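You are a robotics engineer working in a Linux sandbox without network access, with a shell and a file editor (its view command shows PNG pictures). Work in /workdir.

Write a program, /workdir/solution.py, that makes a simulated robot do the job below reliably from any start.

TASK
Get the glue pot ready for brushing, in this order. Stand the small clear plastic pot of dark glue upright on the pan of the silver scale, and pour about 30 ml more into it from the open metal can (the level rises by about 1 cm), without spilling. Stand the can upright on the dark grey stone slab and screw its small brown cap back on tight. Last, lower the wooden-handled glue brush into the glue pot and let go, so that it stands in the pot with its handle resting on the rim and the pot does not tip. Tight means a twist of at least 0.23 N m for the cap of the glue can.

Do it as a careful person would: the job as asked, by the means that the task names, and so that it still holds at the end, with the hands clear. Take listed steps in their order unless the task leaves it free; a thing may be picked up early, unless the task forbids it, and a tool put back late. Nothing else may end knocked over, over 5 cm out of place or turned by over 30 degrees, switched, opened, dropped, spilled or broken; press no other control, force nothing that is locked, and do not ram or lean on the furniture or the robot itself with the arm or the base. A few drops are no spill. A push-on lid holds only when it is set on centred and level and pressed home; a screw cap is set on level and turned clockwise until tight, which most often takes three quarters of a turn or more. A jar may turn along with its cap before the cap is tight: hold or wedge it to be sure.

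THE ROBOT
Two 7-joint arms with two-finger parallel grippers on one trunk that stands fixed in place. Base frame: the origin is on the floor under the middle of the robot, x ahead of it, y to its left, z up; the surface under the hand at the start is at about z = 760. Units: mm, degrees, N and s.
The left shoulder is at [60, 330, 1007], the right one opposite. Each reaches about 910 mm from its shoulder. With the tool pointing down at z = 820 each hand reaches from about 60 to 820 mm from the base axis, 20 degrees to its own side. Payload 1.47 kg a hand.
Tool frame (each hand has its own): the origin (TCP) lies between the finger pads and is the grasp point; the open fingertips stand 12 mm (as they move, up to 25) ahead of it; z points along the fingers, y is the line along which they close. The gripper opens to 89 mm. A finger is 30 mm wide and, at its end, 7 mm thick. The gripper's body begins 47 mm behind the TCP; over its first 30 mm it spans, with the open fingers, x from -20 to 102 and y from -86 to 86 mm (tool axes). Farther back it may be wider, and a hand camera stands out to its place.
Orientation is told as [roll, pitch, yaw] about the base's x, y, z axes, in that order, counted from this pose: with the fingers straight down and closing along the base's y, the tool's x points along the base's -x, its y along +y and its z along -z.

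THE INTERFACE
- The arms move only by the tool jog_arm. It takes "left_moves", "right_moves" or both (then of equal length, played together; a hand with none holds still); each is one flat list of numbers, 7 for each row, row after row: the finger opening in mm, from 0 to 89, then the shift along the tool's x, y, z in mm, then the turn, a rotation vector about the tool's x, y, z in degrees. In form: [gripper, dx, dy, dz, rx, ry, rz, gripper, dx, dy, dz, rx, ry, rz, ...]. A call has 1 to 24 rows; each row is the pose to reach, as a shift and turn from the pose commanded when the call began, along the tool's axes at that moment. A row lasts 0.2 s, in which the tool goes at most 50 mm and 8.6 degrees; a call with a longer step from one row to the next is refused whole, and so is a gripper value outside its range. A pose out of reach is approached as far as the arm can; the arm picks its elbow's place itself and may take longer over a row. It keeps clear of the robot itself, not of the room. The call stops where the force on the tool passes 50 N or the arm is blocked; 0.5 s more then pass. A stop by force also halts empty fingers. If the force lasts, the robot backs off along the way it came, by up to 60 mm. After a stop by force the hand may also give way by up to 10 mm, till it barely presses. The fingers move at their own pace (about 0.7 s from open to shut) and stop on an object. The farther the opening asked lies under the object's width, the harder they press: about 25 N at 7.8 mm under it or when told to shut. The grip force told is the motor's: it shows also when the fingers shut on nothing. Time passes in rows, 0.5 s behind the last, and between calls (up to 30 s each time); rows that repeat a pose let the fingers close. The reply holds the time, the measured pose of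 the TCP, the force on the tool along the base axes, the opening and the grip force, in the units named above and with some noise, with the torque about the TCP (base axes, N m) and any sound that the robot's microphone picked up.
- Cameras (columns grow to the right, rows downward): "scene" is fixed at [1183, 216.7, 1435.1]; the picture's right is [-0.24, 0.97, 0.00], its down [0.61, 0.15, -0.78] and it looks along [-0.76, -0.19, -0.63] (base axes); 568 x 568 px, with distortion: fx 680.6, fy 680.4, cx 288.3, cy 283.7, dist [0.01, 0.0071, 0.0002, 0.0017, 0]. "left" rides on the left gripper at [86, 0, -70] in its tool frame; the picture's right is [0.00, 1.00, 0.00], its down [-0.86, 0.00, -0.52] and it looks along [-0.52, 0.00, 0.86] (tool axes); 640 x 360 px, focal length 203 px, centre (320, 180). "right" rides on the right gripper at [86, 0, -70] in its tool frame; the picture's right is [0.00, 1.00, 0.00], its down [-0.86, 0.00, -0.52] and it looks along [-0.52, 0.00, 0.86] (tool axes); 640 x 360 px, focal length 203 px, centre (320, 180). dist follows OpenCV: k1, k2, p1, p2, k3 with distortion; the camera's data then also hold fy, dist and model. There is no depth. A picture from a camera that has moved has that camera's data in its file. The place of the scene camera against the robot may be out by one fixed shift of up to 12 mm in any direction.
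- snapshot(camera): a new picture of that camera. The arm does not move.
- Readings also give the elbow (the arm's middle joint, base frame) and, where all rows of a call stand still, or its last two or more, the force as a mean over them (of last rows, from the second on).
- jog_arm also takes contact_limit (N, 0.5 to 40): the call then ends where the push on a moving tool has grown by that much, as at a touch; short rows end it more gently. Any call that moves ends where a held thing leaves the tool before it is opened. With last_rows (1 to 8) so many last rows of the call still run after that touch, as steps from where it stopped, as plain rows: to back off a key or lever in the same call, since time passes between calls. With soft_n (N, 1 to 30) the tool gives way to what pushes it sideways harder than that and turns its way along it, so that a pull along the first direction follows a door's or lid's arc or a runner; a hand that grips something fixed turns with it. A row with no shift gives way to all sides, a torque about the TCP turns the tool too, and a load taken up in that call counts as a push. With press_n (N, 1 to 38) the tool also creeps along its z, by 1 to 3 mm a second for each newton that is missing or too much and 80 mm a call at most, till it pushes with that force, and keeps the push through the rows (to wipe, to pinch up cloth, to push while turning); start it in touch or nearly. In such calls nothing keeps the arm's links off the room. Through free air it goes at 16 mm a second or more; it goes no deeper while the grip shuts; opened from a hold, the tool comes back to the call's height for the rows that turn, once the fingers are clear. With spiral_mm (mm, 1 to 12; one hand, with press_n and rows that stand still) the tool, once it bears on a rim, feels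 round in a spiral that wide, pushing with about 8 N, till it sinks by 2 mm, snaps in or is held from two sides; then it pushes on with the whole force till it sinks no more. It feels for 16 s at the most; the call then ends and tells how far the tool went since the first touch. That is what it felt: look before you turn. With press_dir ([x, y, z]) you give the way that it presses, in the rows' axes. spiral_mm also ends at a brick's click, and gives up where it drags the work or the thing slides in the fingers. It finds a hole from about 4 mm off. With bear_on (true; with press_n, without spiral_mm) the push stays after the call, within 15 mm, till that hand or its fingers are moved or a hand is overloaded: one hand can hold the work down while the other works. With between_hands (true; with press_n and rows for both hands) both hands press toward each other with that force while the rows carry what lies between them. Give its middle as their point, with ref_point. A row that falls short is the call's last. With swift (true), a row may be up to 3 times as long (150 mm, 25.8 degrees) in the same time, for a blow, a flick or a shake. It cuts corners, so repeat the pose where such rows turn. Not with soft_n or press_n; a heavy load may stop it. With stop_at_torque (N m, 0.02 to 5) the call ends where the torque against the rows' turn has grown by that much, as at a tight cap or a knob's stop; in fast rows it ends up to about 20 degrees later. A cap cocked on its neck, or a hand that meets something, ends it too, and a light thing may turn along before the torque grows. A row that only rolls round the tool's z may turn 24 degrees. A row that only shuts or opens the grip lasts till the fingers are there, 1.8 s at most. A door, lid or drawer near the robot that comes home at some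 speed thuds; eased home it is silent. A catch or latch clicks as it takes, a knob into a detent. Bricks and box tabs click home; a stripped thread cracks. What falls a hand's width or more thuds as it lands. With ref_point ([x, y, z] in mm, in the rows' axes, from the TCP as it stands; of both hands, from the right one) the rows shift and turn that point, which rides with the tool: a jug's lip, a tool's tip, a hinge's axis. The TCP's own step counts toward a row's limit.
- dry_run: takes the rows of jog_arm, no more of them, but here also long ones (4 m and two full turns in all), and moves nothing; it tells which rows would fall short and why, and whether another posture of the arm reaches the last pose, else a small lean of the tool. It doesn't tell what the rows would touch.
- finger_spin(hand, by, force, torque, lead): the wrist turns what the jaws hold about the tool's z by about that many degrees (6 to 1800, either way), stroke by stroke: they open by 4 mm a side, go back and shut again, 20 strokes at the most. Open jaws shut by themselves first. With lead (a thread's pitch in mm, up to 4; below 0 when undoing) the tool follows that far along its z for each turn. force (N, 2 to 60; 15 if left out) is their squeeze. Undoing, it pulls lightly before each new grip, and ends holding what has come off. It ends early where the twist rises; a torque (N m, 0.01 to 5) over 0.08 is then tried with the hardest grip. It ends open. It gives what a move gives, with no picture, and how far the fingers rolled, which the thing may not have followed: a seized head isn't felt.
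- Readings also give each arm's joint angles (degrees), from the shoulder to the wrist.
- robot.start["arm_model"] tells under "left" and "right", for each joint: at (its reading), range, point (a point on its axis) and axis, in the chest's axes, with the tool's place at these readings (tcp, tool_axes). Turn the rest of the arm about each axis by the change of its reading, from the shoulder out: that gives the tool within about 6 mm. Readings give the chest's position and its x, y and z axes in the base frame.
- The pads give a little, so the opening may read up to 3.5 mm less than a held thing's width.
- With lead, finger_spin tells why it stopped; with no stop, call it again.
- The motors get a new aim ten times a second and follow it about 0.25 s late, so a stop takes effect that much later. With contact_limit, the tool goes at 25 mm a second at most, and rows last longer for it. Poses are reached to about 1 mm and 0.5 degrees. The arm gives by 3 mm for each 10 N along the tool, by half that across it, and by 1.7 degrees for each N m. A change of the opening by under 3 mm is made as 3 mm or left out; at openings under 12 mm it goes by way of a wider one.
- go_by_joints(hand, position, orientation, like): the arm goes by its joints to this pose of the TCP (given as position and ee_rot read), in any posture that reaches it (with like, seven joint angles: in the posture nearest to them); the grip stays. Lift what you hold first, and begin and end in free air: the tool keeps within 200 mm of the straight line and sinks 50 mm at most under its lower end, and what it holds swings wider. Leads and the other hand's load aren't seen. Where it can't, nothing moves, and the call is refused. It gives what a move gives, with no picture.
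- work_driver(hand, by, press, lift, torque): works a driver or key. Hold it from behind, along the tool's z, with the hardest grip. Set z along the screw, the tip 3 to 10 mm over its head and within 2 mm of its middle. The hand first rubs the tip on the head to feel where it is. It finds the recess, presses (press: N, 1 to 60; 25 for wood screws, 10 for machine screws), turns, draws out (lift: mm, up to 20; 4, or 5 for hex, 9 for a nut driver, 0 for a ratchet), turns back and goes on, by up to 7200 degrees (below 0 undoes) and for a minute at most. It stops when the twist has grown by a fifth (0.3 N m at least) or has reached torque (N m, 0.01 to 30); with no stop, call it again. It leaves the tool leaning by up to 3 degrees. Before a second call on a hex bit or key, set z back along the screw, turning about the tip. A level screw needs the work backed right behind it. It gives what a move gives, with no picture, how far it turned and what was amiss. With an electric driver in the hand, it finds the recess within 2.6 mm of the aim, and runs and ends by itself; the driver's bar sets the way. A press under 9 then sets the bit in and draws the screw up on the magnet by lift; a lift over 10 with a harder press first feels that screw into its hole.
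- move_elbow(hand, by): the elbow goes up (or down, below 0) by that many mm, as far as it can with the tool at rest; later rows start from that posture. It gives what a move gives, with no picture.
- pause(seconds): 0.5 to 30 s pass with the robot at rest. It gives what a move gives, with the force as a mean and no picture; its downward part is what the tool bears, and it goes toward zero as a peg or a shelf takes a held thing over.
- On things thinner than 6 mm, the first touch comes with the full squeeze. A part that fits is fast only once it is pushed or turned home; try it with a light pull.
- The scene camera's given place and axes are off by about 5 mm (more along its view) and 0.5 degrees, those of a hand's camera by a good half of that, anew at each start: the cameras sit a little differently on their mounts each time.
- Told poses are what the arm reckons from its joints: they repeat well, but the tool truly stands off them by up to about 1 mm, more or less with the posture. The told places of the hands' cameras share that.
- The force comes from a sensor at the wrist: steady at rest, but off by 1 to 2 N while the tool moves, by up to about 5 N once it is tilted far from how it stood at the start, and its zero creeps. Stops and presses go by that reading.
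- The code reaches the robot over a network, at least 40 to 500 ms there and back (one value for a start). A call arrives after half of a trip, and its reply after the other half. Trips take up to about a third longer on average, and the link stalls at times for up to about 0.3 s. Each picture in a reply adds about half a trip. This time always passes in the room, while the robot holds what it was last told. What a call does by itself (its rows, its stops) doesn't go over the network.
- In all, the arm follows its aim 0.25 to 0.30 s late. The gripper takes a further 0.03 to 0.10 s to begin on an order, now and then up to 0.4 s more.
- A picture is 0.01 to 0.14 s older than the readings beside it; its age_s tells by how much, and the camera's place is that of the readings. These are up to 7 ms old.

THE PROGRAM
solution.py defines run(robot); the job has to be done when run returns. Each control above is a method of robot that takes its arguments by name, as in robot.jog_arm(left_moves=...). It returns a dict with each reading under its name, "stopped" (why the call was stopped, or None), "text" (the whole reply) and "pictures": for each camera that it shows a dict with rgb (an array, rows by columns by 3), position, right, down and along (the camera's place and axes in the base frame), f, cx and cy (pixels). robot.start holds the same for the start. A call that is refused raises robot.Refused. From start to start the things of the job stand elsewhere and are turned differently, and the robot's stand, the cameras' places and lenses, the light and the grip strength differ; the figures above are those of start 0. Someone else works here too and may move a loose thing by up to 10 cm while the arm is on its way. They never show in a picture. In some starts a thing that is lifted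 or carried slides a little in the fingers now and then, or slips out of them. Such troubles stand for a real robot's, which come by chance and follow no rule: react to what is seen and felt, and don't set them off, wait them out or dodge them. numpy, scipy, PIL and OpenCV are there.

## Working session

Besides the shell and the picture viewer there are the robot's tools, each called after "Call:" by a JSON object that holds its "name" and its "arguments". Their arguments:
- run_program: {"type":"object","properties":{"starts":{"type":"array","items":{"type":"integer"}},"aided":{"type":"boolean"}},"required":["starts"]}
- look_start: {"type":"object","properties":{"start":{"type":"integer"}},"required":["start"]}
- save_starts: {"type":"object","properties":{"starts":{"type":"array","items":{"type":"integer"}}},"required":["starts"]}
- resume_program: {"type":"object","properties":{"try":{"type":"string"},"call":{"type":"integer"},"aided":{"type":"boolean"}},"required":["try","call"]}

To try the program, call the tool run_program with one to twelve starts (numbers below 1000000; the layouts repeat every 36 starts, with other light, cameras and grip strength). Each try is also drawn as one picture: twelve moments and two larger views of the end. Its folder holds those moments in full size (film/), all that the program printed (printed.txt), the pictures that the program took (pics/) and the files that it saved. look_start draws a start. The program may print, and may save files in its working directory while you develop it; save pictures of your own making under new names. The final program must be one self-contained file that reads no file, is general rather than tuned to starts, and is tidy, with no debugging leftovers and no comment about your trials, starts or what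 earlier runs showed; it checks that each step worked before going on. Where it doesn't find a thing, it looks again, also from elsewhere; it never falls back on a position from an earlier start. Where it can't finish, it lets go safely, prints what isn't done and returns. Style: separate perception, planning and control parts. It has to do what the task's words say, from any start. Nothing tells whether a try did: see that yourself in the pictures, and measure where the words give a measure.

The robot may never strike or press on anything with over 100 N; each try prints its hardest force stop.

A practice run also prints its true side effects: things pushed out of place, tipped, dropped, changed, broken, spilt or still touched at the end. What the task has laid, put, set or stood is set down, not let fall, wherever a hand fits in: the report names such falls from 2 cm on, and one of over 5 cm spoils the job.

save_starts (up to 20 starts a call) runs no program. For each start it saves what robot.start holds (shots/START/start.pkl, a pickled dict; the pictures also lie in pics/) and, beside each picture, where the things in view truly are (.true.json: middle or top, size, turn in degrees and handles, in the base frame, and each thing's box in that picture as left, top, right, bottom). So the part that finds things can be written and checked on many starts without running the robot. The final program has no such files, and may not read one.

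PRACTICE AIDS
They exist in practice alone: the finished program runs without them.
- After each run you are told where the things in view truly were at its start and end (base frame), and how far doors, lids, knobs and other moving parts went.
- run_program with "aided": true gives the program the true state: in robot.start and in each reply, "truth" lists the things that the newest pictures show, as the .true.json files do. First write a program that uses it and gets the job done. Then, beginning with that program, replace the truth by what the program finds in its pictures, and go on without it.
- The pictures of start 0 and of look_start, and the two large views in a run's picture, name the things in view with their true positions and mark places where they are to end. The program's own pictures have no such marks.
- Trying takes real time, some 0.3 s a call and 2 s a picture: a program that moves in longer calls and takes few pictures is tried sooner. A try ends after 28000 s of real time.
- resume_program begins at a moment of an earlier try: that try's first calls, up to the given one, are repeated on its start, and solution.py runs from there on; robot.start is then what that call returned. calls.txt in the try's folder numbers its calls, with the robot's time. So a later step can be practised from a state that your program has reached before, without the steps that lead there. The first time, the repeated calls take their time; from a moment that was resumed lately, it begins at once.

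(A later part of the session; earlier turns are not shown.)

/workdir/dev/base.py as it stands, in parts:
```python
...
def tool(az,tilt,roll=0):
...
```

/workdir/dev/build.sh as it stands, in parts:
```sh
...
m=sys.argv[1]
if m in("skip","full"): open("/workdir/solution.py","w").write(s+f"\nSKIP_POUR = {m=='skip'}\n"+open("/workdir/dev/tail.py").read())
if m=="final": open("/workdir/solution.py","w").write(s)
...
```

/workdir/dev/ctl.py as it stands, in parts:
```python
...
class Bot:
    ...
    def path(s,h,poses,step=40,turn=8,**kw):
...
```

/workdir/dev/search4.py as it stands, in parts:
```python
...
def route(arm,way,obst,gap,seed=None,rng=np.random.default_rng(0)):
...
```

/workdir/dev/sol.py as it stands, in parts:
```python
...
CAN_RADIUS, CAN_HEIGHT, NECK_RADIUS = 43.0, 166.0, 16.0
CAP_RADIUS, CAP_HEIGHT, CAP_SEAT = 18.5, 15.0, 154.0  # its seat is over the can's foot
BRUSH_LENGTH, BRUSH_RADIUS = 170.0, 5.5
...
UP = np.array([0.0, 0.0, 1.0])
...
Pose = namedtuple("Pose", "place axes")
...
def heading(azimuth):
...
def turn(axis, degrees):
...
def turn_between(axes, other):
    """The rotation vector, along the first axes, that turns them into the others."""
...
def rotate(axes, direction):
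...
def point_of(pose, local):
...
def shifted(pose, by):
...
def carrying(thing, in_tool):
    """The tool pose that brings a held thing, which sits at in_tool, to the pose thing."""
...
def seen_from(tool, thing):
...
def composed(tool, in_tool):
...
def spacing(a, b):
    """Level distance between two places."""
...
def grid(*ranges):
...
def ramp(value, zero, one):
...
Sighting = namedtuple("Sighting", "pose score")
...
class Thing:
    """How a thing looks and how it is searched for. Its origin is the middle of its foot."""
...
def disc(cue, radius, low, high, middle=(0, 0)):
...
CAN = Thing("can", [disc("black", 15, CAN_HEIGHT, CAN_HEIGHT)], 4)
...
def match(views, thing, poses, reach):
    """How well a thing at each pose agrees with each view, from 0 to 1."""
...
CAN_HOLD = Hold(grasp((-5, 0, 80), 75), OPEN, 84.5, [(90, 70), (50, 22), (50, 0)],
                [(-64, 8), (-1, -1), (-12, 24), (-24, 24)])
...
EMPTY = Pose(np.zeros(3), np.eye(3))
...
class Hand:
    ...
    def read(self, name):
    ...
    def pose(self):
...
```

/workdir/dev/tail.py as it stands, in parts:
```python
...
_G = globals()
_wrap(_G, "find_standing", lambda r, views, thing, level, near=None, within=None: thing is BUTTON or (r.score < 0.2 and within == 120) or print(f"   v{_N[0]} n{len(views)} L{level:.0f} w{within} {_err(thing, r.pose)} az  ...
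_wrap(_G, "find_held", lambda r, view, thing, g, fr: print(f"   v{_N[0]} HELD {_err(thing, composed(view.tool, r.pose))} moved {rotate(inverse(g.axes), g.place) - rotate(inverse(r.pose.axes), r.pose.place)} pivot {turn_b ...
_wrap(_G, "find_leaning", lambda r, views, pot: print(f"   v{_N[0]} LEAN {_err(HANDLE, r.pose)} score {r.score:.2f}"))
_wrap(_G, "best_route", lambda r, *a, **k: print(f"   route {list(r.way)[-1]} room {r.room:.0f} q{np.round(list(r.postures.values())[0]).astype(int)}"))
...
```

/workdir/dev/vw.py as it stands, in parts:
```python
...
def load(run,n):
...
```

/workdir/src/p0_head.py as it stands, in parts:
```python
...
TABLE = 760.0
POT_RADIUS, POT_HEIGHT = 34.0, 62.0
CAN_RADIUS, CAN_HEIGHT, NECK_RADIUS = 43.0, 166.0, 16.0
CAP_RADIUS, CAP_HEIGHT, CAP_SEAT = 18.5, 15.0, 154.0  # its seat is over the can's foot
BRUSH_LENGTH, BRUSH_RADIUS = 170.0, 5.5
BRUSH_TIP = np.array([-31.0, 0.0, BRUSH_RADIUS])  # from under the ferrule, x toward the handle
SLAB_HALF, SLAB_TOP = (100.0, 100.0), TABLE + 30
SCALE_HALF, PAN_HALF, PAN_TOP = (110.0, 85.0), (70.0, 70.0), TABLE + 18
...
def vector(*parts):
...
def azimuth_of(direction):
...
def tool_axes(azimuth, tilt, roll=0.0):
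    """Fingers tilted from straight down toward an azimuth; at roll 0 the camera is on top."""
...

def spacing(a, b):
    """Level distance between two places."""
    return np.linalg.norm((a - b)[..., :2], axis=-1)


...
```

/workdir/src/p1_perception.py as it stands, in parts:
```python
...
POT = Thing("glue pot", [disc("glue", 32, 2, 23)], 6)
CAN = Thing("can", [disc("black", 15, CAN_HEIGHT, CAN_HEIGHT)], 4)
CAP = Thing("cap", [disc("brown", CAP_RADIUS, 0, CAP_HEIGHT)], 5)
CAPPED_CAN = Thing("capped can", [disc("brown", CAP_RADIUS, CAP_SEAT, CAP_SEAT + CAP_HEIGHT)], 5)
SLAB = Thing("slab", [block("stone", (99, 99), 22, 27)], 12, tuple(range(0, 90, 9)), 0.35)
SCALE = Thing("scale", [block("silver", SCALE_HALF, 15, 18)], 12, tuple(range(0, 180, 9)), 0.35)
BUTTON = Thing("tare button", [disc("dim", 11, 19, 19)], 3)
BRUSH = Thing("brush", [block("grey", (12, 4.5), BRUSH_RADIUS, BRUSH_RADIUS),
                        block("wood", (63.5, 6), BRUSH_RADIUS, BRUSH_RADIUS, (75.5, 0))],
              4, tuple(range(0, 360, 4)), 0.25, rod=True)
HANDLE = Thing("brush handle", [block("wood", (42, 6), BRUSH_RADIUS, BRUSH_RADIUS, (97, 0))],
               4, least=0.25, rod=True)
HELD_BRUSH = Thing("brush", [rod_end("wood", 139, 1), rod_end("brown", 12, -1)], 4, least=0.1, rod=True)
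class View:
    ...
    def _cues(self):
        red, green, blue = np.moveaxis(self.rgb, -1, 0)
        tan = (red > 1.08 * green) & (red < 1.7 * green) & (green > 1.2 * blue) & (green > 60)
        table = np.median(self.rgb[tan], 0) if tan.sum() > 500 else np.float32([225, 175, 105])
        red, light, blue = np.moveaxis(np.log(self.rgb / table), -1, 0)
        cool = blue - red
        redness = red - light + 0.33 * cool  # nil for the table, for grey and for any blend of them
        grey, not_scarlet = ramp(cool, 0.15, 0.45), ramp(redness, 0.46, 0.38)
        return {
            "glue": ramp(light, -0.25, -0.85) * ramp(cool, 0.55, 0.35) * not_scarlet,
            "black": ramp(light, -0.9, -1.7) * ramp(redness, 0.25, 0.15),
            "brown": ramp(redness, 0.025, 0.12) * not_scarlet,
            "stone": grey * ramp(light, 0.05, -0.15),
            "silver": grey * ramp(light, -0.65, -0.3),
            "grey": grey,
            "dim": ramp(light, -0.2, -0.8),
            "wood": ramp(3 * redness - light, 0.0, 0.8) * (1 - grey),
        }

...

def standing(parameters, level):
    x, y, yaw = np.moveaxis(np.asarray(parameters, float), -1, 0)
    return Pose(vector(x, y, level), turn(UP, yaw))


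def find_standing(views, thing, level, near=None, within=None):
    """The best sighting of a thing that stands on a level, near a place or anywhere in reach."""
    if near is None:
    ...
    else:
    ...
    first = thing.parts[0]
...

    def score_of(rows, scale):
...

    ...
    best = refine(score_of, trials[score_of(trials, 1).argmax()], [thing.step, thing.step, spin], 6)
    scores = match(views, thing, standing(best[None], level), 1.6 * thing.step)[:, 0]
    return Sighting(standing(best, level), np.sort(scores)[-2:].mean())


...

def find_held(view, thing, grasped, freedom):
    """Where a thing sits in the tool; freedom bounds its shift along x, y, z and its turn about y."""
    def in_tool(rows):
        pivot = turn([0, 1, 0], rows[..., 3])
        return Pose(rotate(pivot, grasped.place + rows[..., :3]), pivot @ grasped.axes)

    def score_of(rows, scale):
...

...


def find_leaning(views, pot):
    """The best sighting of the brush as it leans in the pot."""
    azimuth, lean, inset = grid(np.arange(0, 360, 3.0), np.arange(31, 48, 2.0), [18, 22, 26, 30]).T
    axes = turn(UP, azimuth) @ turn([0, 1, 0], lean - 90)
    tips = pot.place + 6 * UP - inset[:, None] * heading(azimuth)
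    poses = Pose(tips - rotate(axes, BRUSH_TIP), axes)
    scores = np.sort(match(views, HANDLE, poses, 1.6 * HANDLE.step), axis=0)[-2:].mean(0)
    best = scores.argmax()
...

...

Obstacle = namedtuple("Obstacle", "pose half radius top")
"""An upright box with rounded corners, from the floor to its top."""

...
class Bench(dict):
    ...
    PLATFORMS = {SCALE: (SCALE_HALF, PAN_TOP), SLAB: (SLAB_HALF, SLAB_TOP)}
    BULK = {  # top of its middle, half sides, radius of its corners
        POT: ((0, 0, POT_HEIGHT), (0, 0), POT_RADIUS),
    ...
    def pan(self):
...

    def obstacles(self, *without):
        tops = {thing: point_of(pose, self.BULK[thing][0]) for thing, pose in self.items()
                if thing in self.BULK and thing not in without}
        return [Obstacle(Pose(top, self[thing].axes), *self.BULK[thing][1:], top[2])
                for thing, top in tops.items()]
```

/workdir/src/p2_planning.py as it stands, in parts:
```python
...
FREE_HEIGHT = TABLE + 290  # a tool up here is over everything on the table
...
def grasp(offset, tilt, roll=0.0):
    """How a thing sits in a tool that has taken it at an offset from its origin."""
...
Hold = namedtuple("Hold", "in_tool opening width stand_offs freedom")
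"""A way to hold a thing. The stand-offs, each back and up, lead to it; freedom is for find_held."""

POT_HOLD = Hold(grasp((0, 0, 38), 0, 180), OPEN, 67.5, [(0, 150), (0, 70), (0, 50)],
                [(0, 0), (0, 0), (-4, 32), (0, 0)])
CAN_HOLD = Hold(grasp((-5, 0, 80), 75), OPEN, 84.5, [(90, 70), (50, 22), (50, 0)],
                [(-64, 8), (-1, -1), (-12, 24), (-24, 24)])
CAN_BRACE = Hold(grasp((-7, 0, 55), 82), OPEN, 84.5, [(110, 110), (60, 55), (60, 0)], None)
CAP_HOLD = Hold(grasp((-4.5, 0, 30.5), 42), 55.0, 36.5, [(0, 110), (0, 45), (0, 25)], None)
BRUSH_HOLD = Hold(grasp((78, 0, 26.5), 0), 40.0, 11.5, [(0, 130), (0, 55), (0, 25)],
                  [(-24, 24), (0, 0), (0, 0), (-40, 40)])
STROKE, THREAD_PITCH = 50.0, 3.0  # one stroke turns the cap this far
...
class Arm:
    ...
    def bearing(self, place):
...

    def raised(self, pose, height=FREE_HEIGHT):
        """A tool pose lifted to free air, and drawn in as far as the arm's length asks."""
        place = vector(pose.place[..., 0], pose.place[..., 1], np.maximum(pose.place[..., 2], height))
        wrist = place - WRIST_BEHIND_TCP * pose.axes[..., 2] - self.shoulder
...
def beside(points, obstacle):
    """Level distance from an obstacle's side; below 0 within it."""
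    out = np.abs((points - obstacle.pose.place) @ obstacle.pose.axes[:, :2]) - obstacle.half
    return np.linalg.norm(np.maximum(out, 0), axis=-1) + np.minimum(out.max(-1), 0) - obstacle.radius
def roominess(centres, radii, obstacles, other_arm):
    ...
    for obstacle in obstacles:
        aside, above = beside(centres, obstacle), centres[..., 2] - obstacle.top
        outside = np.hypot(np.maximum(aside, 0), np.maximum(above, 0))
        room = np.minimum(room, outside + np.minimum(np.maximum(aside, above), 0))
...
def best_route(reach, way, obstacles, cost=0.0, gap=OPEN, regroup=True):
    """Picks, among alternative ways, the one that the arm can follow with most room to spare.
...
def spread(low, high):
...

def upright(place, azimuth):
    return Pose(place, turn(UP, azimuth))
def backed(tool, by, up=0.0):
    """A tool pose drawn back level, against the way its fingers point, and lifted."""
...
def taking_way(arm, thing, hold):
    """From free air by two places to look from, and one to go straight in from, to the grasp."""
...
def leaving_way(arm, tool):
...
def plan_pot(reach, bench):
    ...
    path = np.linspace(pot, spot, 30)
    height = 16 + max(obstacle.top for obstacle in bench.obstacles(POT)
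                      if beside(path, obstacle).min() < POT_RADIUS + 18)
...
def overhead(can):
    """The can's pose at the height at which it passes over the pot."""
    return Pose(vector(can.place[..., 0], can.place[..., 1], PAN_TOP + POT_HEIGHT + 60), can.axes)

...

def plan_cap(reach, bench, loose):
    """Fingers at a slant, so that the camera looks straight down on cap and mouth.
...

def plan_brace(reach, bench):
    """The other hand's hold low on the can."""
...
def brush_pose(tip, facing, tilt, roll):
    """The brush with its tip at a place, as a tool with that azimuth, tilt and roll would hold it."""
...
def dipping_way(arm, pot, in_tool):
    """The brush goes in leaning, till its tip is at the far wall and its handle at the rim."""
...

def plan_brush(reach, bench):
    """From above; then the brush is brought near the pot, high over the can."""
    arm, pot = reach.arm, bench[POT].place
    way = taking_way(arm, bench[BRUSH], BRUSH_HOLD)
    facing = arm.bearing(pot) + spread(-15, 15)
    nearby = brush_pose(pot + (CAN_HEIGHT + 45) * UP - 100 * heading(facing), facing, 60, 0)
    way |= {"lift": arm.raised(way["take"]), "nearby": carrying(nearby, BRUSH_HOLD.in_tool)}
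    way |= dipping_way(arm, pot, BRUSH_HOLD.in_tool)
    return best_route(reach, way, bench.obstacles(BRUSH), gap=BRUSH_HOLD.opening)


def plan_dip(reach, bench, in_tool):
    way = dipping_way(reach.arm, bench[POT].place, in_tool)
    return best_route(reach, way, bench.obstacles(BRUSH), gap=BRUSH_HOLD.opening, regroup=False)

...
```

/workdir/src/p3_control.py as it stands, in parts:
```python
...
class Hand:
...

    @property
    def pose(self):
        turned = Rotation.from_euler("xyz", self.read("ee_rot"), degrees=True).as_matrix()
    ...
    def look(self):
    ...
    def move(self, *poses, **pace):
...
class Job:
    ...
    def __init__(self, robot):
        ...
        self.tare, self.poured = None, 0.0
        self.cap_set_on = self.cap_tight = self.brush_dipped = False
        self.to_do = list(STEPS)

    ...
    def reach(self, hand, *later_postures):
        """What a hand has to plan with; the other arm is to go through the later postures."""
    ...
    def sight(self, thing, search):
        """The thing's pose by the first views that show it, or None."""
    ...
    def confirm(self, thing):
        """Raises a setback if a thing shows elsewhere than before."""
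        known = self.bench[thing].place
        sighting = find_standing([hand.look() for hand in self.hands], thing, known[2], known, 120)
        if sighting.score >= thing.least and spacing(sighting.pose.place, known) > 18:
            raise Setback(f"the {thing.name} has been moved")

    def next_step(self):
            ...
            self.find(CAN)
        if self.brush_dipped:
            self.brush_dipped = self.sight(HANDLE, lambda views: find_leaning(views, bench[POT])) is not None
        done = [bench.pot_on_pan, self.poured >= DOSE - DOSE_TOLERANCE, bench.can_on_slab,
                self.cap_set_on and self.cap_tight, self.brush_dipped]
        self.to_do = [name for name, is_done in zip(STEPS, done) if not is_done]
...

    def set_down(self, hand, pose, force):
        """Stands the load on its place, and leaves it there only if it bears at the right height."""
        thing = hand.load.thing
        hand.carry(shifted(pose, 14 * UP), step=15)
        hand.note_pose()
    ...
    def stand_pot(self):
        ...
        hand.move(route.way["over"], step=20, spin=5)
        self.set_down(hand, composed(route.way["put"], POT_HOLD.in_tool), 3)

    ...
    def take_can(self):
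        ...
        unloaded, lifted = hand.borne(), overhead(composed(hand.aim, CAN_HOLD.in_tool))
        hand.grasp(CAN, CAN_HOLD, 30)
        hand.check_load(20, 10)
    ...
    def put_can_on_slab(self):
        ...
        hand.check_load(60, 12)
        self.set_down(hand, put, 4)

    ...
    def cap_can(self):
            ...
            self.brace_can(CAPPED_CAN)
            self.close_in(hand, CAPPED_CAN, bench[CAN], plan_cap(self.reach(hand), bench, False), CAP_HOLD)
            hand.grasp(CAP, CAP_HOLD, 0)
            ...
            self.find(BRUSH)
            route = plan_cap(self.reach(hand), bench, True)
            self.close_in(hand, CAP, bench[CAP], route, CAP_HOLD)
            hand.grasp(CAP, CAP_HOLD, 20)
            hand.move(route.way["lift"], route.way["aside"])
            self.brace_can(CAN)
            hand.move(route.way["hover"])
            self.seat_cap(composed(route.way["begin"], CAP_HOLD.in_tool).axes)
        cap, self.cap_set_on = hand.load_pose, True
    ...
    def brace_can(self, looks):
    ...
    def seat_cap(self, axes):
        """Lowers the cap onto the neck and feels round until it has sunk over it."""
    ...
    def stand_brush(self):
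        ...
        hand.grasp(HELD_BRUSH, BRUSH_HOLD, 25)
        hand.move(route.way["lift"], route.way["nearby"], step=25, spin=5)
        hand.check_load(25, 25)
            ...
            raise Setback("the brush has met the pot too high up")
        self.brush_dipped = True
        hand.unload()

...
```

View /tmp/s.png

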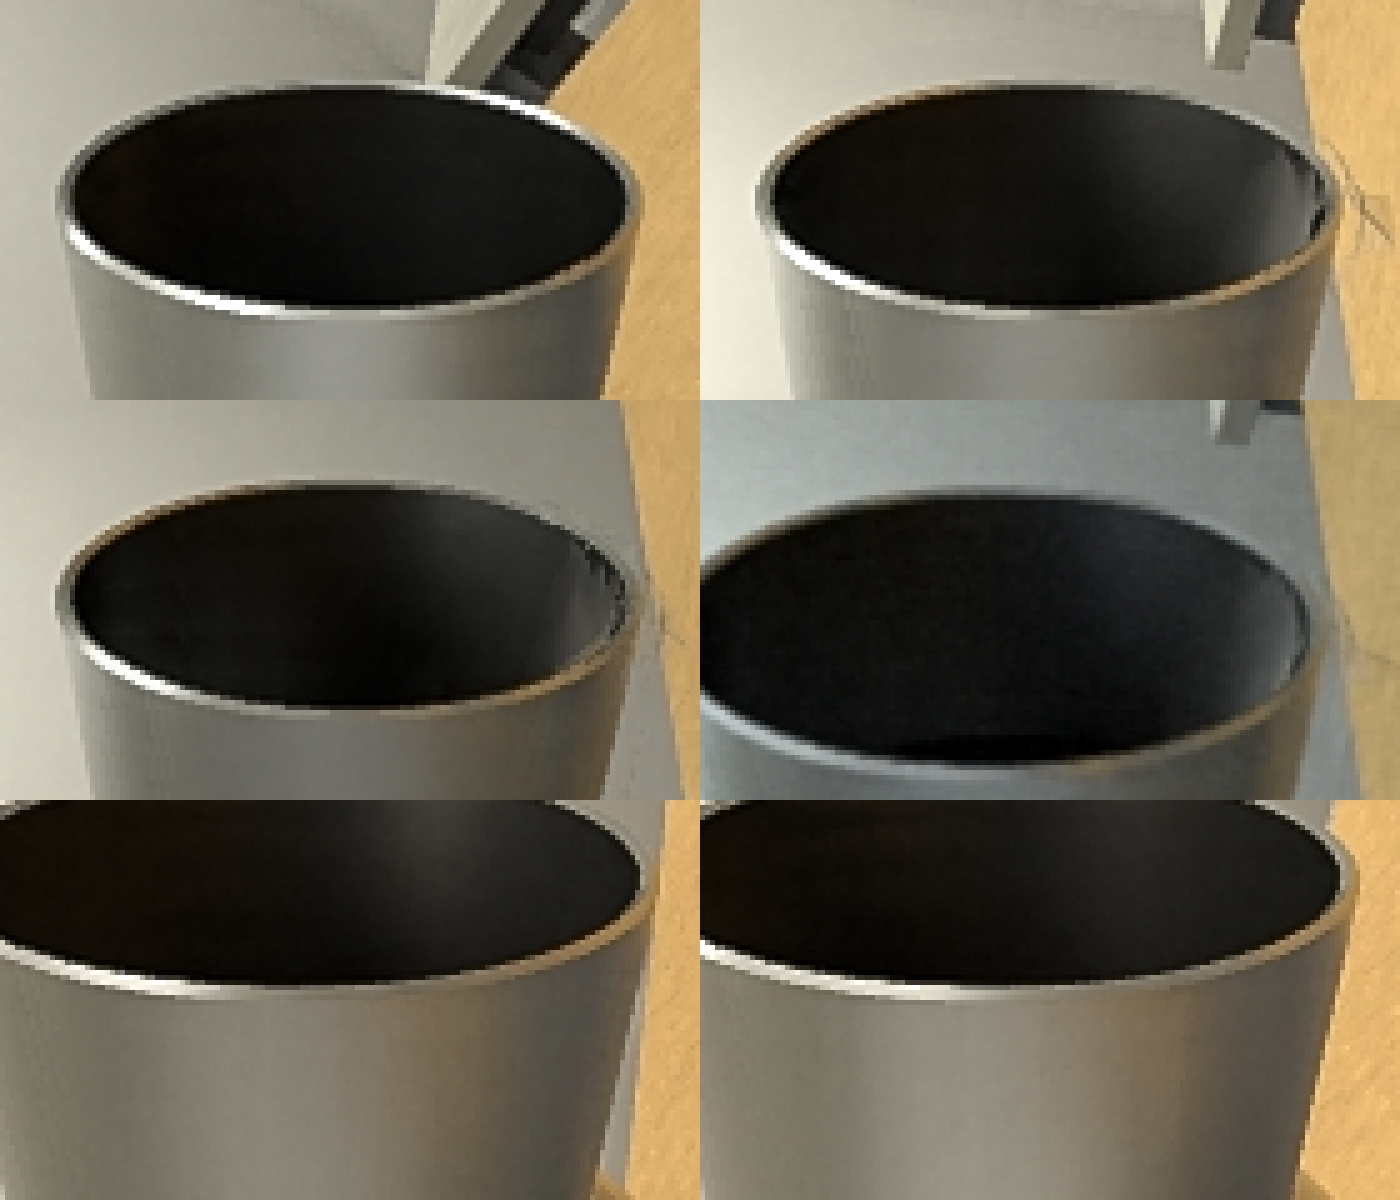

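```bash
cd /workdir; cat > /tmp/a.py <<'E'
import sys,re,time; sys.path.insert(0,'/workdir/dev')
import vw,cv2,numpy as np,sol
from sol import *
np.set_printoptions(precision=1,suppress=True,linewidth=200)
def refine2(score_of, start, span, rounds, shrink):
    best = np.array(start, float)
    steps = grid(*[np.linspace(-1, 1, 7) if width else [0.0] for width in span])
    for scale in shrink ** np.arange(rounds):
        trials = best + steps * span * scale
        scores = score_of(trials, scale)
        best = trials[scores >= scores.max() - 1e-3].mean(0)
    return best
def fh(view, thing, grasped, freedom, about, rounds=6, shrink=0.55):
    def in_tool(rows):
        pivot = turn([0, 1, 0], rows[..., 3]); c=point_of(grasped,about)
        return Pose(c+rotate(pivot, grasped.place-c) + rows[..., :3], pivot @ grasped.axes)
    def score_of(rows, scale):
        scores = match([view], thing, composed(view.tool, in_tool(rows)), 1.6 * thing.step * scale)[0]
        return scores - 0.002 * np.abs(rows[:, 3])
    trials = grid(*(np.arange(low, high + 1, 4.0) for low, high in freedom))
    span = [min(4,high-low) for low, high in freedom]
    best = refine2(score_of, trials[score_of(trials, 1).argmax()], span, rounds, shrink)
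    return Sighting(in_tool(best), score_of(best[None], 1)[0])
D=Thing("can",[disc("dark",15,166,166)],4)
fr=[(-64,8),(-0.5,1.5),(-12,24),(-24,24)]
fr2=[(-64,16),(-0.5,1.5),(-32,44),(-24,24)]
E=[]
for run in ['015_start0','016_start1','016_start15']:
  for n in re.findall(r'v(\d+) HELD can',open(f'/workdir/runs/{run}/printed.txt').read()):
    v,d=vw.load(run,int(n)); t=d['truth']['refill can of glue']; o=f"{run[4:]} {n:>3} tilt {t['tilt']:3}"
    g=v.rgb[...,1]; v.cues['dark']=ramp(g,130,10)+0*v.cues['black']; row=[]
    tcp=seen_from(CAN_HOLD.in_tool,EMPTY).place
    for th,f,ab,r,sh in ((CAN,fr,tcp,6,.55),(D,fr,tcp,6,.55),(D,fr,tcp,10,.7),(D,fr2,[0,0,166],6,.55)):
        s=fh(v,th,CAN_HOLD.in_tool,f,ab,r,sh); p=composed(v.tool,s.pose)
        e=point_of(p,[0,0,83])-t['centre']; e=e@v.tool.axes; row.append(e)
        o+=f" | {e} {turn_between(CAN_HOLD.in_tool.axes,s.pose.axes)[1]:.1f} {s.score:.2f}"
    print(o); E.append(row)
print(np.mean(E,0),np.std(E,0))
E
python /tmp/a.py
```

```text
start0  41 tilt   0 | [-0.2  0.4  3.7] -1.2 0.92 | [-0.1  0.4  3.5] -1.3 0.78 | [-0.2  0.5  2.5] -1.0 0.78 | [-0.3  0.5  1.7] -0.7 0.79
start0  44 tilt   3 | [-0.5  0.7  6.8] -0.7 0.93 | [-0.4  0.6  6.7] -1.1 0.77 | [-0.6  0.3  2.6] 0.2 0.76 | [-0.6  0.3  1.9] 0.4 0.76
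start0  48 tilt   2 | [-0.7  0.6  3.7] 0.3 0.99 | [-0.6  0.6  4.5] -0.2 0.88 | [-0.7  0.4  2.7] 0.4 0.88 | [-0.8  0.5  1.7] 0.8 0.88
start0  83 tilt   0 | [-0.4  1.4  4.6] -0.8 0.93 | [-0.4  1.3  4. ] -0.8 0.81 | [-0.4  1.3  3.9] -0.8 0.81 | [-0.6  1.5  1.9] -0.2 0.83
start0  86 tilt   1 | [-0.2  0.5  4.5] -1.2 0.99 | [-0.3  0.4  3.7] -1.0 0.81 | [-0.4  0.4  2.8] -0.6 0.81 | [-0.5  0.4  1.9] -0.3 0.79
start0  90 tilt   1 | [-0.7  0.5  1.7] -0.1 0.96 | [-0.8  0.4 -0.1] 0.2 0.86 | [-0.6  0.5  3.9] -0.8 0.85 | [-0.7  0.5  2.3] -0.3 0.85
start0  97 tilt  60 | [ 0.4 -0.5  6.4] -1.7 0.88 | [0.3 0.1 3.9] -1.2 0.84 | [0.1 0.2 3. ] -0.8 0.84 | [-0.1  0.1 -0.3] 0.2 0.84
start0 100 tilt  70 | [0.2 0.6 6.3] -1.6 0.76 | [-0.1  0.6  4.3] -0.9 0.81 | [-0.1  0.6  4. ] -0.8 0.81 | [-0.4  0.2  0.6] 0.2 0.81
start0 150 tilt   0 | [-1.   0.7  1.9] -0.1 0.94 | [-0.8  0.5  3.7] -0.8 0.80 | [-0.9  0.7  2.1] -0.3 0.81 | [-1.   0.6  1.2] -0.0 0.81
start0 153 tilt   0 | [-0.4 -0.1  3.7] -0.7 0.98 | [-0.5 -0.1  2.7] -0.5 0.83 | [-0.4 -0.1  3.3] -0.7 0.82 | [-0.6 -0.1  1.5] -0.2 0.83
start0 154 tilt   0 | [-0.5 -0.   3.1] -0.5 0.98 | [-0.4 -0.1  3.3] -0.7 0.82 | [-0.5 -0.1  2.3] -0.4 0.82 | [-0.5 -0.1  2.3] -0.4 0.82
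start0 158 tilt   1 | [-0.1 -0.3  4.7] -0.9 0.97 | [-0.6 -0.2 -1.9] 1.0 0.83 | [-0.2 -0.4  3.2] -0.5 0.80 | [-0.4 -0.3  1.1] 0.0 0.82
start1  65 tilt   0 | [-0.8  0.5  8.5] -1.9 0.98 | [-1.   0.1  3.8] -0.6 0.84 | [-1.3  0.4  1. ] 0.4 0.84 | [-1.3  0.5  0.4] 0.5 0.84
start1  68 tilt   0 | [-1.1  0.7  8.3] -2.3 0.94 | [-0.9  0.4 11.6] -3.5 0.84 | [-1.2  0.6  5.5] -1.5 0.79 | [-1.6  0.7  1.4] 0.3 0.79
start1  72 tilt   1 | [-0.4  1.5  5.9] -2.0 0.92 | [-0.4  1.6  4.8] -1.7 0.87 | [-0.7  1.6  2.2] -0.5 0.86 | [-0.7  1.7  0.8] -0.0 0.86
start1  81 tilt  60 | [-0.8 -0.1  2. ] -0.2 1.00 | [-0.7 -0.1  0.3] 0.1 0.88 | [-0.7 -0.1  0.3] 0.1 0.88 | [-0.7 -0.1  0.5] 0.0 0.89
start1  86 tilt  83 | [-0.4 -1.4 12. ] -3.3 0.92 | [-0.4  0.3 -0. ] -0.1 0.82 | [-0.4  0.2  1.2] -0.5 0.82 | [-0.5  0.4 -0.8] 0.1 0.82
start1  89 tilt  86 | [-0.7 -1.3  9.4] -1.8 0.90 | [-0.5 -0.3  2. ] 0.2 0.82 | [-0.5 -0.4  1.2] 0.5 0.82 | [-0.5 -0.4  1.2] 0.5 0.82
start1  92 tilt  87 | [-0.5 -1.3 12.4] -2.6 0.90 | [-0.4 -0.2  2.8] 0.2 0.80 | [-0.4 -0.2  2.7] 0.2 0.80 | [-0.4 -0.2  2.7] 0.2 0.80
start1  95 tilt  85 | [-0.6 -0.7  7.9] -1.3 0.90 | [-0.4  0.   2.5] 0.2 0.82 | [-0.4  0.   2.7] 0.1 0.82 | [-0.4  0.   2.3] 0.2 0.82
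start1 104 tilt   1 | [-1.5  0.9  2.6] 0.7 0.96 | [-1.1  1.1  9.4] -2.0 0.85 | [-1.2  0.7  5.4] -0.4 0.85 | [-1.3  0.7  2.9] 0.7 0.86
start1 108 tilt   0 | [-0.4 -0.2  9.4] -1.8 0.97 | [-0.3  0.3  7.2] -1.3 0.84 | [-0.5  0.7  3.3] 0.3 0.85 | [-0.5  0.7  2.5] 0.7 0.85
start15  40 tilt   0 | [ 0.   0.6 10. ] -2.1 0.95 | [-0.2  0.2  6.4] -1.3 0.82 | [-0.4 -0.1  2.3] -0.3 0.81 | [-0.4 -0.1  2.2] -0.2 0.81
start15  43 tilt   0 | [0.  0.8 6.9] -1.1 0.98 | [0.4 0.9 8.8] -1.9 0.85 | [0.1 0.3 4.5] -0.8 0.86 | [-0.1  0.4  2.4] -0.1 0.86
start15  47 tilt   0 | [-0.2  0.6  9.4] -2.1 0.99 | [-0.1  0.5  8.7] -2.1 0.85 | [-0.4 -0.4  6.4] -1.3 0.86 | [-0.6  0.1  2.7] -0.4 0.85
start15  56 tilt  60 | [-1.  -0.8  1.6] 0.1 0.99 | [-0.9 -0.8  1.1] 0.1 0.87 | [-0.9 -1.  -0.4] 0.5 0.87 | [-1.  -0.8 -2.4] 1.1 0.87
start15  61 tilt  83 | [-0.6 -1.7 11.5] -2.6 0.85 | [-0.6 -0.5  1.3] -0.2 0.81 | [-0.6 -0.5  1.4] -0.2 0.81 | [-0.7 -0.7 -0.2] 0.2 0.81
start15  64 tilt  87 | [-1.  -2.2 17. ] -4.1 0.87 | [-1.2 -0.7  1. ] 0.1 0.81 | [-1.3 -0.8  0.5] 0.3 0.81 | [-1.3 -0.6 -1.7] 0.9 0.81
start15  67 tilt  88 | [-0.4 -1.6 16.4] -4.0 0.85 | [-0.7 -0.3  0.9] -0.1 0.80 | [-0.7 -0.3  0.7] -0.0 0.80 | [-0.7 -0.3  0.1] 0.2 0.80
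start15  70 tilt  87 | [-0.4 -1.6 17. ] -3.9 0.87 | [-0.6 -0.2  1.7] 0.1 0.81 | [-0.6 -0.2  1.3] 0.2 0.81 | [-0.7  0.1 -1. ] 1.0 0.80
start15  79 tilt   6 | [-0.2 -0.1  7.2] -1.6 0.87 | [-0.1  0.1  6.9] -1.6 0.73 | [-0.2 -0.4  3.3] -0.7 0.73 | [-0.3 -0.5  1.7] -0.2 0.74
start15  83 tilt   1 | [-0.9  0.1  1.5] 0.3 0.95 | [-0.4 -0.   5.4] -1.4 0.82 | [-0.6  0.1  2.6] -0.4 0.83 | [-0.7 -0.2  0.4] 0.2 0.84
[[-0.5 -0.1  7.1]
 [-0.5  0.2  3.9]
 [-0.6  0.1  2.6]
 [-0.6  0.2  1.1]] [[0.4 1.  4.4]
 [0.4 0.5 3.1]
 [0.4 0.5 1.5]
 [0.3 0.6 1.3]]
```

```bash
cd /workdir; cp -r src src_v016; python - <<'E'
import re
def sub(f,a,b):
    s=open(f).read(); assert s.count(a)==1,(f,a,s.count(a)); open(f,'w').write(s.replace(a,b))
p1,p2,p3='src/p1_perception.py','src/p2_planning.py','src/p3_control.py'
sub(p1,'''CAP = Thing("cap"''','''HELD_CAN = Thing("can", [disc("dark", 15, CAN_HEIGHT, CAN_HEIGHT)], 4)
CAP = Thing("cap"''')
sub(p1,'[disc("dim", 11, 19, 19)]','[disc("dark", 11, 19, 19)]')
sub(p1,'''"dim": ramp(light, -0.2, -0.8),''','''"dark": ramp(np.exp(light), 0.8, 0.05),''')
sub(p1,'''    scores = match(views, thing, standing(best[None], level), 1.6 * thing.step)[:, 0]
    return Sighting(standing(best, level), np.sort(scores)[-2:].mean())
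''','''    return judged(views, thing, standing(best, level))
''')
sub(p1,'''def standing(parameters''','''def judged(views, thing, pose):
    """A pose with its score, by the two views that agree with it best."""
    scores = match(views, thing, Pose(pose.place[None], pose.axes[None]), 1.6 * thing.step)[:, 0]
    return Sighting(pose, np.sort(scores)[-2:].mean())


def standing(parameters''')
sub(p1,'''def find_held(view, thing, grasped, freedom):
    """Where a thing sits in the tool; freedom bounds its shift along x, y, z and its turn about y."""
    def in_tool(rows):
        pivot = turn([0, 1, 0], rows[..., 3])
        return Pose(rotate(pivot, grasped.place + rows[..., :3]), pivot @ grasped.axes)
''','''Freedom = namedtuple("Freedom", "point bounds")
"""Bounds on how far a point of a held thing shifts along x, y and z, and how it turns about y."""


def find_held(view, thing, grasped, freedom):
    """Where a thing sits in the tool now, given how it was grasped."""
    def in_tool(rows):
        axes = turn([0, 1, 0], rows[..., 3]) @ grasped.axes
        point = point_of(grasped, freedom.point) + rows[..., :3]
        return Pose(point - rotate(axes, freedom.point), axes)
''')
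sub(p1,'''for low, high in freedom))
    span = [4 if high > low else 0 for low, high in freedom]''','''for low, high in freedom.bounds))
    span = [min(high - low, 4) for low, high in freedom.bounds]''')
sub(p1,'''def find_leaning(views, pot):
    """The best sighting of the brush as it leans in the pot."""
    azimuth, lean, inset = grid(np.arange(0, 360, 3.0), np.arange(31, 48, 2.0), [18, 22, 26, 30]).T
''','''def find_leaning(views, pot, toward):
    """The best sighting of the brush as it leans in the pot, more or less toward an azimuth."""
    azimuths = toward + np.arange(-75, 76, 2.5)
    azimuth, lean, inset = grid(azimuths, np.arange(31, 48, 2.0), [18, 22, 26, 30]).T
''')
sub(p1,'''np.sort(match(views, HANDLE, poses, 1.6 * HANDLE.step), axis=0)[-2:].mean(0)''','''match(views, HANDLE, poses, 1.6 * HANDLE.step).max(0)''')
sub(p1,'''               4, least=0.25, rod=True)''','''               4, rod=True)''')
sub(p2,'''                [(0, 0), (0, 0), (-4, 32), (0, 0)])''','''                Freedom((0, 0, 0), [(0, 0), (0, 0), (-4, 32), (0, 0)]))''')
sub(p2,'''                [(-64, 8), (-1, -1), (-12, 24), (-24, 24)])''','''                Freedom((0, 0, CAN_HEIGHT), [(-64, 16), (-0.5, 1.5), (-32, 44), (-24, 24)]))''')
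sub(p2,'''                  [(-24, 24), (0, 0), (0, 0), (-40, 40)])''','''                  Freedom((78, 0, BRUSH_RADIUS), [(-24, 24), (0, 0), (0, 0), (-40, 40)]))''')
sub(p2,'''lead to it; freedom is for find_held."""''','''lead to it."""''')
sub(p3,"hand.grasp(CAN, CAN_HOLD, 30)","hand.grasp(HELD_CAN, CAN_HOLD, 30)")
sub(p3,'''        known = self.bench[thing].place
        sighting = find_standing([hand.look() for hand in self.hands], thing, known[2], known, 120)
        if sighting.score >= thing.least and spacing(sighting.pose.place, known) > 18:
''','''        known, views = self.bench[thing], [hand.look() for hand in self.hands]
        sighting = find_standing(views, thing, known.place[2], known.place, 120)
        clearer = sighting.score >= max(thing.least, judged(views, thing, known).score + 0.2)
        if clearer and spacing(sighting.pose.place, known.place) > 18:
''')
E
grep -n "hand.load.thing\|self.bench\[thing\] = standing" src/p3_control.py; cat dev/tp3.py
```

```text
326:        thing = hand.load.thing
333:        self.bench[thing] = standing([*hand.load_pose.place[:2], 0], pose.place[2])
from tp1 import *
def truths(s):
    T=truth(s); c=lambda k,key='centre': np.array(T[k][key])
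    return {'glue pot':(c('glue pot'),0,360),'can':(c('refill can of glue'),0,360),'cap':(c('cap of the glue can'),0,360),
      'slab':(c('granite slab_top','top'),T['granite slab_top']['yaw'],90),'scale':(c('glue scale pan_top','top')-[18,0,0],0,180),'brush':(c('glue brush')-[49,0,0],0,360)}
ALL=[(POT,TABLE),(CAN,TABLE),(CAP,TABLE),(SLAB,TABLE),(SCALE,TABLE),(BRUSH,TABLE)]
if __name__=='__main__':
  cams=sys.argv[1]; S=eval(sys.argv[2]) if len(sys.argv)>2 else range(36)
  for s in S:
    d=L(f'/workdir/shots/{s}/start.pkl'); V=[]; t0=time.time()
    for h in('left','right'):
        if h[0] in cams: V.append(mk(d,h,camera_offset([mk(d,h)])))
    if 's' in cams: V.append(View(d['pictures']['scene']))
    T=truths(s); o=f'{s:2d} '
    for th,lv in ALL:
        r=find_standing(V,th,lv); c,yaw,per=T[th.name]; e=(r.pose.place-c)[:2]; dy=(azimuth_of(r.pose.axes[:,0])-yaw+per/2)%per-per/2
        bad='*' if np.abs(e).max()>12 or (len(th.turns)>1 and abs(dy)>8) else ' '
        o+=f'{bad}{th.name[-4:]} {e[0]:5.1f},{e[1]:5.1f}'+(f',{dy:4.0f}' if len(th.turns)>1 else '')+f' {r.score:.2f}|'
    print(o,round(time.time()-t0,1),flush=True)
```

```bash
cd /workdir; python - <<'E'
import re
def sub(f,a,b):
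    s=open(f).read(); assert s.count(a)==1,(f,a,s.count(a)); open(f,'w').write(s.replace(a,b))
p1,p2,p3='src/p1_perception.py','src/p2_planning.py','src/p3_control.py'
sub(p3,'''    def set_down(self, hand, pose, force):
        """Stands the load on its place, and leaves it there only if it bears at the right height."""
        thing = hand.load.thing
''','''    def set_down(self, hand, thing, pose, force):
        """Stands the load on its place, and leaves it there only if it bears at the right height."""
''')
sub(p3,'self.set_down(hand, composed(route','self.set_down(hand, POT, composed(route')
sub(p3,'self.set_down(hand, put, 4)','self.set_down(hand, CAN, put, 4)')
s=open(p2).read()
a=s.index('def plan_cap('); b=s.index('def plan_brace(')
s=s[:a]+'''def turning_way(arm, can):
    """Fingers at a slant, so that the camera looks straight down on cap and mouth."""
    seat = can + CAP_SEAT * UP
    cap = upright(seat, arm.bearing(seat) + STROKE / 2 + spread(-15, 15))
    begin = carrying(cap, CAP_HOLD.in_tool)
    end = carrying(Pose(seat, cap.axes @ turn(UP, -STROKE)), CAP_HOLD.in_tool)
    return {"begin": begin, "end": end, "again": begin, "last": end} | leaving_way(arm, end)


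def capping_way(arm, can):
    """Up beside the can, in over its mouth and through the strokes."""
    way = turning_way(arm, can)
    hover = backed(way["begin"], 50, 42)
    rise = shifted(hover, -spread(90, 170) * heading(arm.bearing(can) - spread(0, 50)))
    return {"rise": rise, "hover": hover} | way


def plan_cap(reach, bench):
    """The cap is carried low to where it waits while the other hand takes hold of the can."""
    arm, cap, can = reach.arm, bench[CAP].place, bench[CAN].place
    way = taking_way(arm, upright(cap, arm.bearing(cap) + spread(-25, 35)), CAP_HOLD)
    height = low_heights(cap)
    spot = can - spread(200, 300) * heading(arm.bearing(can) - spread(0, 30))
    waiting = carrying(upright(at_height(spot, height), arm.bearing(spot) + spread(-10, 25)), CAP_HOLD.in_tool)
    way |= {"lift": shifted(way["take"], (height - cap[2])[:, None] * UP), "wait": waiting}
    return best_route(reach, way | capping_way(arm, can), bench.obstacles(), 0.3 * height, CAP_HOLD.opening)


def plan_capping(reach, bench):
    way = capping_way(reach.arm, bench[CAN].place)
    return best_route(reach, way, bench.obstacles(CAN), gap=CAP_HOLD.opening, regroup=False)


def plan_retightening(reach, bench):
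    way = turning_way(reach.arm, bench[CAN].place)
    way = taking_way(reach.arm, composed(way["begin"], CAP_HOLD.in_tool), CAP_HOLD) | way
    return best_route(reach, way, bench.obstacles(CAN), gap=CAP_HOLD.opening)


'''+s[b:]
open(p2,'w').write(s)
E
```

```text
(no output)
```

```bash
cd /workdir; python - <<'E'
import re
def sub(f,a,b):
    s=open(f).read(); assert s.count(a)==1,(f,a,s.count(a)); open(f,'w').write(s.replace(a,b))
p0,p1,p2,p3='src/p0_head.py','src/p1_perception.py','src/p2_planning.py','src/p3_control.py'
s=open(p1).read()
a=s.index('    BULK = {'); b=s.index('    @property\n    def pan(')
s=s[:a]+'''    BULK = [  # top of its middle, half sides, radius of its corners
        (POT, (0, 0, POT_HEIGHT), (0, 0), POT_RADIUS),
        (CAN, (0, 0, 135), (0, 0), CAN_RADIUS),
        (CAN, (0, 0, CAP_SEAT + CAP_HEIGHT), (0, 0), NECK_RADIUS),
        (SCALE, (0, 0, PAN_TOP - TABLE), SCALE_HALF, 0),
        (SLAB, (0, 0, SLAB_TOP - TABLE), SLAB_HALF, 0),
        (BRUSH, (BRUSH_TIP[0] + BRUSH_LENGTH / 2, 0, 11), (BRUSH_LENGTH / 2 - 8, 0), 4),
    ]

'''+s[b:]
a=s.index('    def obstacles(')
s=s[:a]+'''    def obstacles(self, *without):
        return [Obstacle(Pose(point_of(self[thing], top), self[thing].axes), half, radius)
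                for thing, top, half, radius in self.BULK if thing in self and thing not in without]
'''
s=s.replace('''Obstacle = namedtuple("Obstacle", "pose half radius top")
"""An upright box with rounded corners, from the floor to its top."""''','''Obstacle = namedtuple("Obstacle", "top half radius")
"""An upright box with rounded corners, from the floor to the pose of its top."""''')
open(p1,'w').write(s)
sub(p2,"(points - obstacle.pose.place) @ obstacle.pose.axes[:, :2]","(points - obstacle.top.place) @ obstacle.top.axes[:, :2]")
sub(p2,"centres[..., 2] - obstacle.top\n","centres[..., 2] - obstacle.top.place[2]\n")
sub(p2,"max(obstacle.top for","max(obstacle.top.place[2] for")
sub(p0,'''def spacing(a, b):''','''def at_height(place, height):
    return vector(place[..., 0], place[..., 1], height)


def spacing(a, b):''')
sub(p2,"place = vector(pose.place[..., 0], pose.place[..., 1], np.maximum(pose.place[..., 2], height))","place = at_height(pose.place, np.maximum(pose.place[..., 2], FREE_HEIGHT))")
sub(p2,"def raised(self, pose, height=FREE_HEIGHT):","def raised(self, pose):")
sub(p2,"Pose(vector(can.place[..., 0], can.place[..., 1], PAN_TOP + POT_HEIGHT + 60), can.axes)","Pose(at_height(can.place, PAN_TOP + POT_HEIGHT + 60), can.axes)")
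sub(p2,'''def upright(place, azimuth):''','''def low_heights(place):
    """Heights at which to carry a small thing from a place; most of them just clear the slab."""
    return max(SLAB_TOP + 15, place[2] + 20) + 220 * spread(0, 1) ** 5


def upright(place, azimuth):''')
sub(p2,'''    return best_route(reach, way, bench.obstacles(CAN), gap=CAP_HOLD.opening, regroup=False)''','''    return best_route(reach, way, bench.obstacles(), gap=CAP_HOLD.opening, regroup=False)''')
sub(p2,'''    return best_route(reach, way, bench.obstacles(CAN), gap=CAP_HOLD.opening)''','''    return best_route(reach, way, bench.obstacles(), gap=CAP_HOLD.opening)''')
s=open(p2).read()
a=s.index('def plan_brush('); b=s.index('def plan_dip(')
s=s[:a]+'''def plan_brush(reach, bench):
    """From above; then the brush is carried low, past the near side of the can, and up to the pot."""
    arm, brush, pot = reach.arm, bench[BRUSH], bench[POT].place
    way = taking_way(arm, brush, BRUSH_HOLD)
    height, facing = low_heights(brush.place), arm.bearing(pot) + spread(-15, 15)
    passing = at_height(bench[CAN].place - spread(150, 220)[:, None] * heading(0), height + BRUSH_GRIP[2])
    nearby = brush_pose(pot + (POT_HEIGHT + 60) * UP - 100 * heading(facing), facing, 60, 0)
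    way |= {"lift": shifted(way["take"], (height - brush.place[2])[:, None] * UP),
            "pass": Pose(passing, tool_axes(spread(-10, 20), 0)), "nearby": carrying(nearby, BRUSH_HOLD.in_tool)}
    way |= dipping_way(arm, pot, BRUSH_HOLD.in_tool)
    return best_route(reach, way, bench.obstacles(BRUSH), 0.3 * height, BRUSH_HOLD.opening)


'''+s[b:]
s=s.replace('''BRUSH_HOLD = Hold(grasp((78, 0, 26.5), 0)''','''BRUSH_GRIP = (78, 0, 26.5)
BRUSH_HOLD = Hold(grasp(BRUSH_GRIP, 0)''')
s=s.replace("-spread(90, 170) * heading","-spread(90, 170)[:, None] * heading").replace("can - spread(200, 300) * heading","can - spread(200, 300)[:, None] * heading")
open(p2,'w').write(s)
sub(p3,"plan_cap(self.reach(hand), bench, False)","plan_retightening(self.reach(hand), bench)")
sub(p3,'''            route = plan_cap(self.reach(hand), bench, True)''','''            route = plan_cap(self.reach(hand), bench)''')
sub(p3,'''            hand.move(route.way["lift"], route.way["aside"])
            self.brace_can(CAN)
            hand.move(route.way["hover"])
            self.seat_cap(composed(route.way["begin"], CAP_HOLD.in_tool).axes)''','''            hand.move(route.way["lift"], route.way["wait"], step=20)
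            self.brace_can(CAN)
            way = plan_capping(self.reach(hand), bench).way
            hand.move(way["rise"], way["hover"], step=25)
            self.seat_cap(composed(way["begin"], CAP_HOLD.in_tool).axes)''')
sub(p3,'''hand.move(route.way["lift"], route.way["nearby"], step=25, spin=5)''','''hand.move(*(route.way[name] for name in ("lift", "pass", "nearby")), step=20, spin=5)''')
sub(p3,'''        self.cap_set_on = self.cap_tight = self.brush_dipped = False
''','''        self.cap_set_on = self.cap_tight = False
        self.brush_lean = None  # the azimuth toward which it was left leaning
''')
sub(p3,'''        if self.brush_dipped:
            self.brush_dipped = self.sight(HANDLE, lambda views: find_leaning(views, bench[POT])) is not None
''','''        brush_stands = self.brush_lean is not None and self.sight(
            HANDLE, lambda views: find_leaning(views, bench[POT], self.brush_lean)) is not None
''')
sub(p3,"self.cap_set_on and self.cap_tight, self.brush_dipped]","self.cap_set_on and self.cap_tight, brush_stands]")
sub(p3,"        self.brush_dipped = True\n","        self.brush_lean = azimuth_of(put.axes[:, 0])\n")
sub('dev/tail.py',"lambda r, views, pot: print","lambda r, views, *a: print")
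sub('dev/tail.py',"find_standing\", lambda","find_standing\", lambda")
E
sh dev/build.sh full; time python dev/mock.py "[0,1,15,19]"
```

```text
Done: the pot has had 31 g of glue.
0 t265 d_pot[397.  83.  25.] op_up[35. 43. 17.] p_can[22. 35. 24.] brush[109.  71.  25.] | pot 49 can 34 az 16 reading 47 setting 50 cap 21 brace 25 capping -2 brush 45 dip 50 16s
Done: the pot has had 31 g of glue.
1 t264 d_pot[352.  83.  25.] op_up[48. 43. 21.] p_can[22. 35. 25.] brush[186.  52.  25.] | pot 49 can 42 az 16 reading 47 setting 50 cap 21 brace 19 capping 7 brush 46 dip 50 16s
Done: the pot has had 31 g of glue.
15 t263 d_pot[382.  83.  25.] op_up[42. 43. 17.] p_can[24. 35. 25.] brush[184.  63.  25.] | pot 49 can 34 az 18 reading 47 setting 50 cap 21 brace 19 capping 8 brush 2 dip 50 16s
Done: the pot has had 31 g of glue.
19 t267 d_pot[263.  83.  25.] op_up[46. 43. 25.] p_can[21. 35. 25.] brush[243.  59.  25.] | pot 48 can 42 az 20 reading 47 setting 46 cap 20 brace 44 capping 6 brush 45 dip 50 17s
real	1m4.747s
user	1m2.613s
sys	0m2.176s
```

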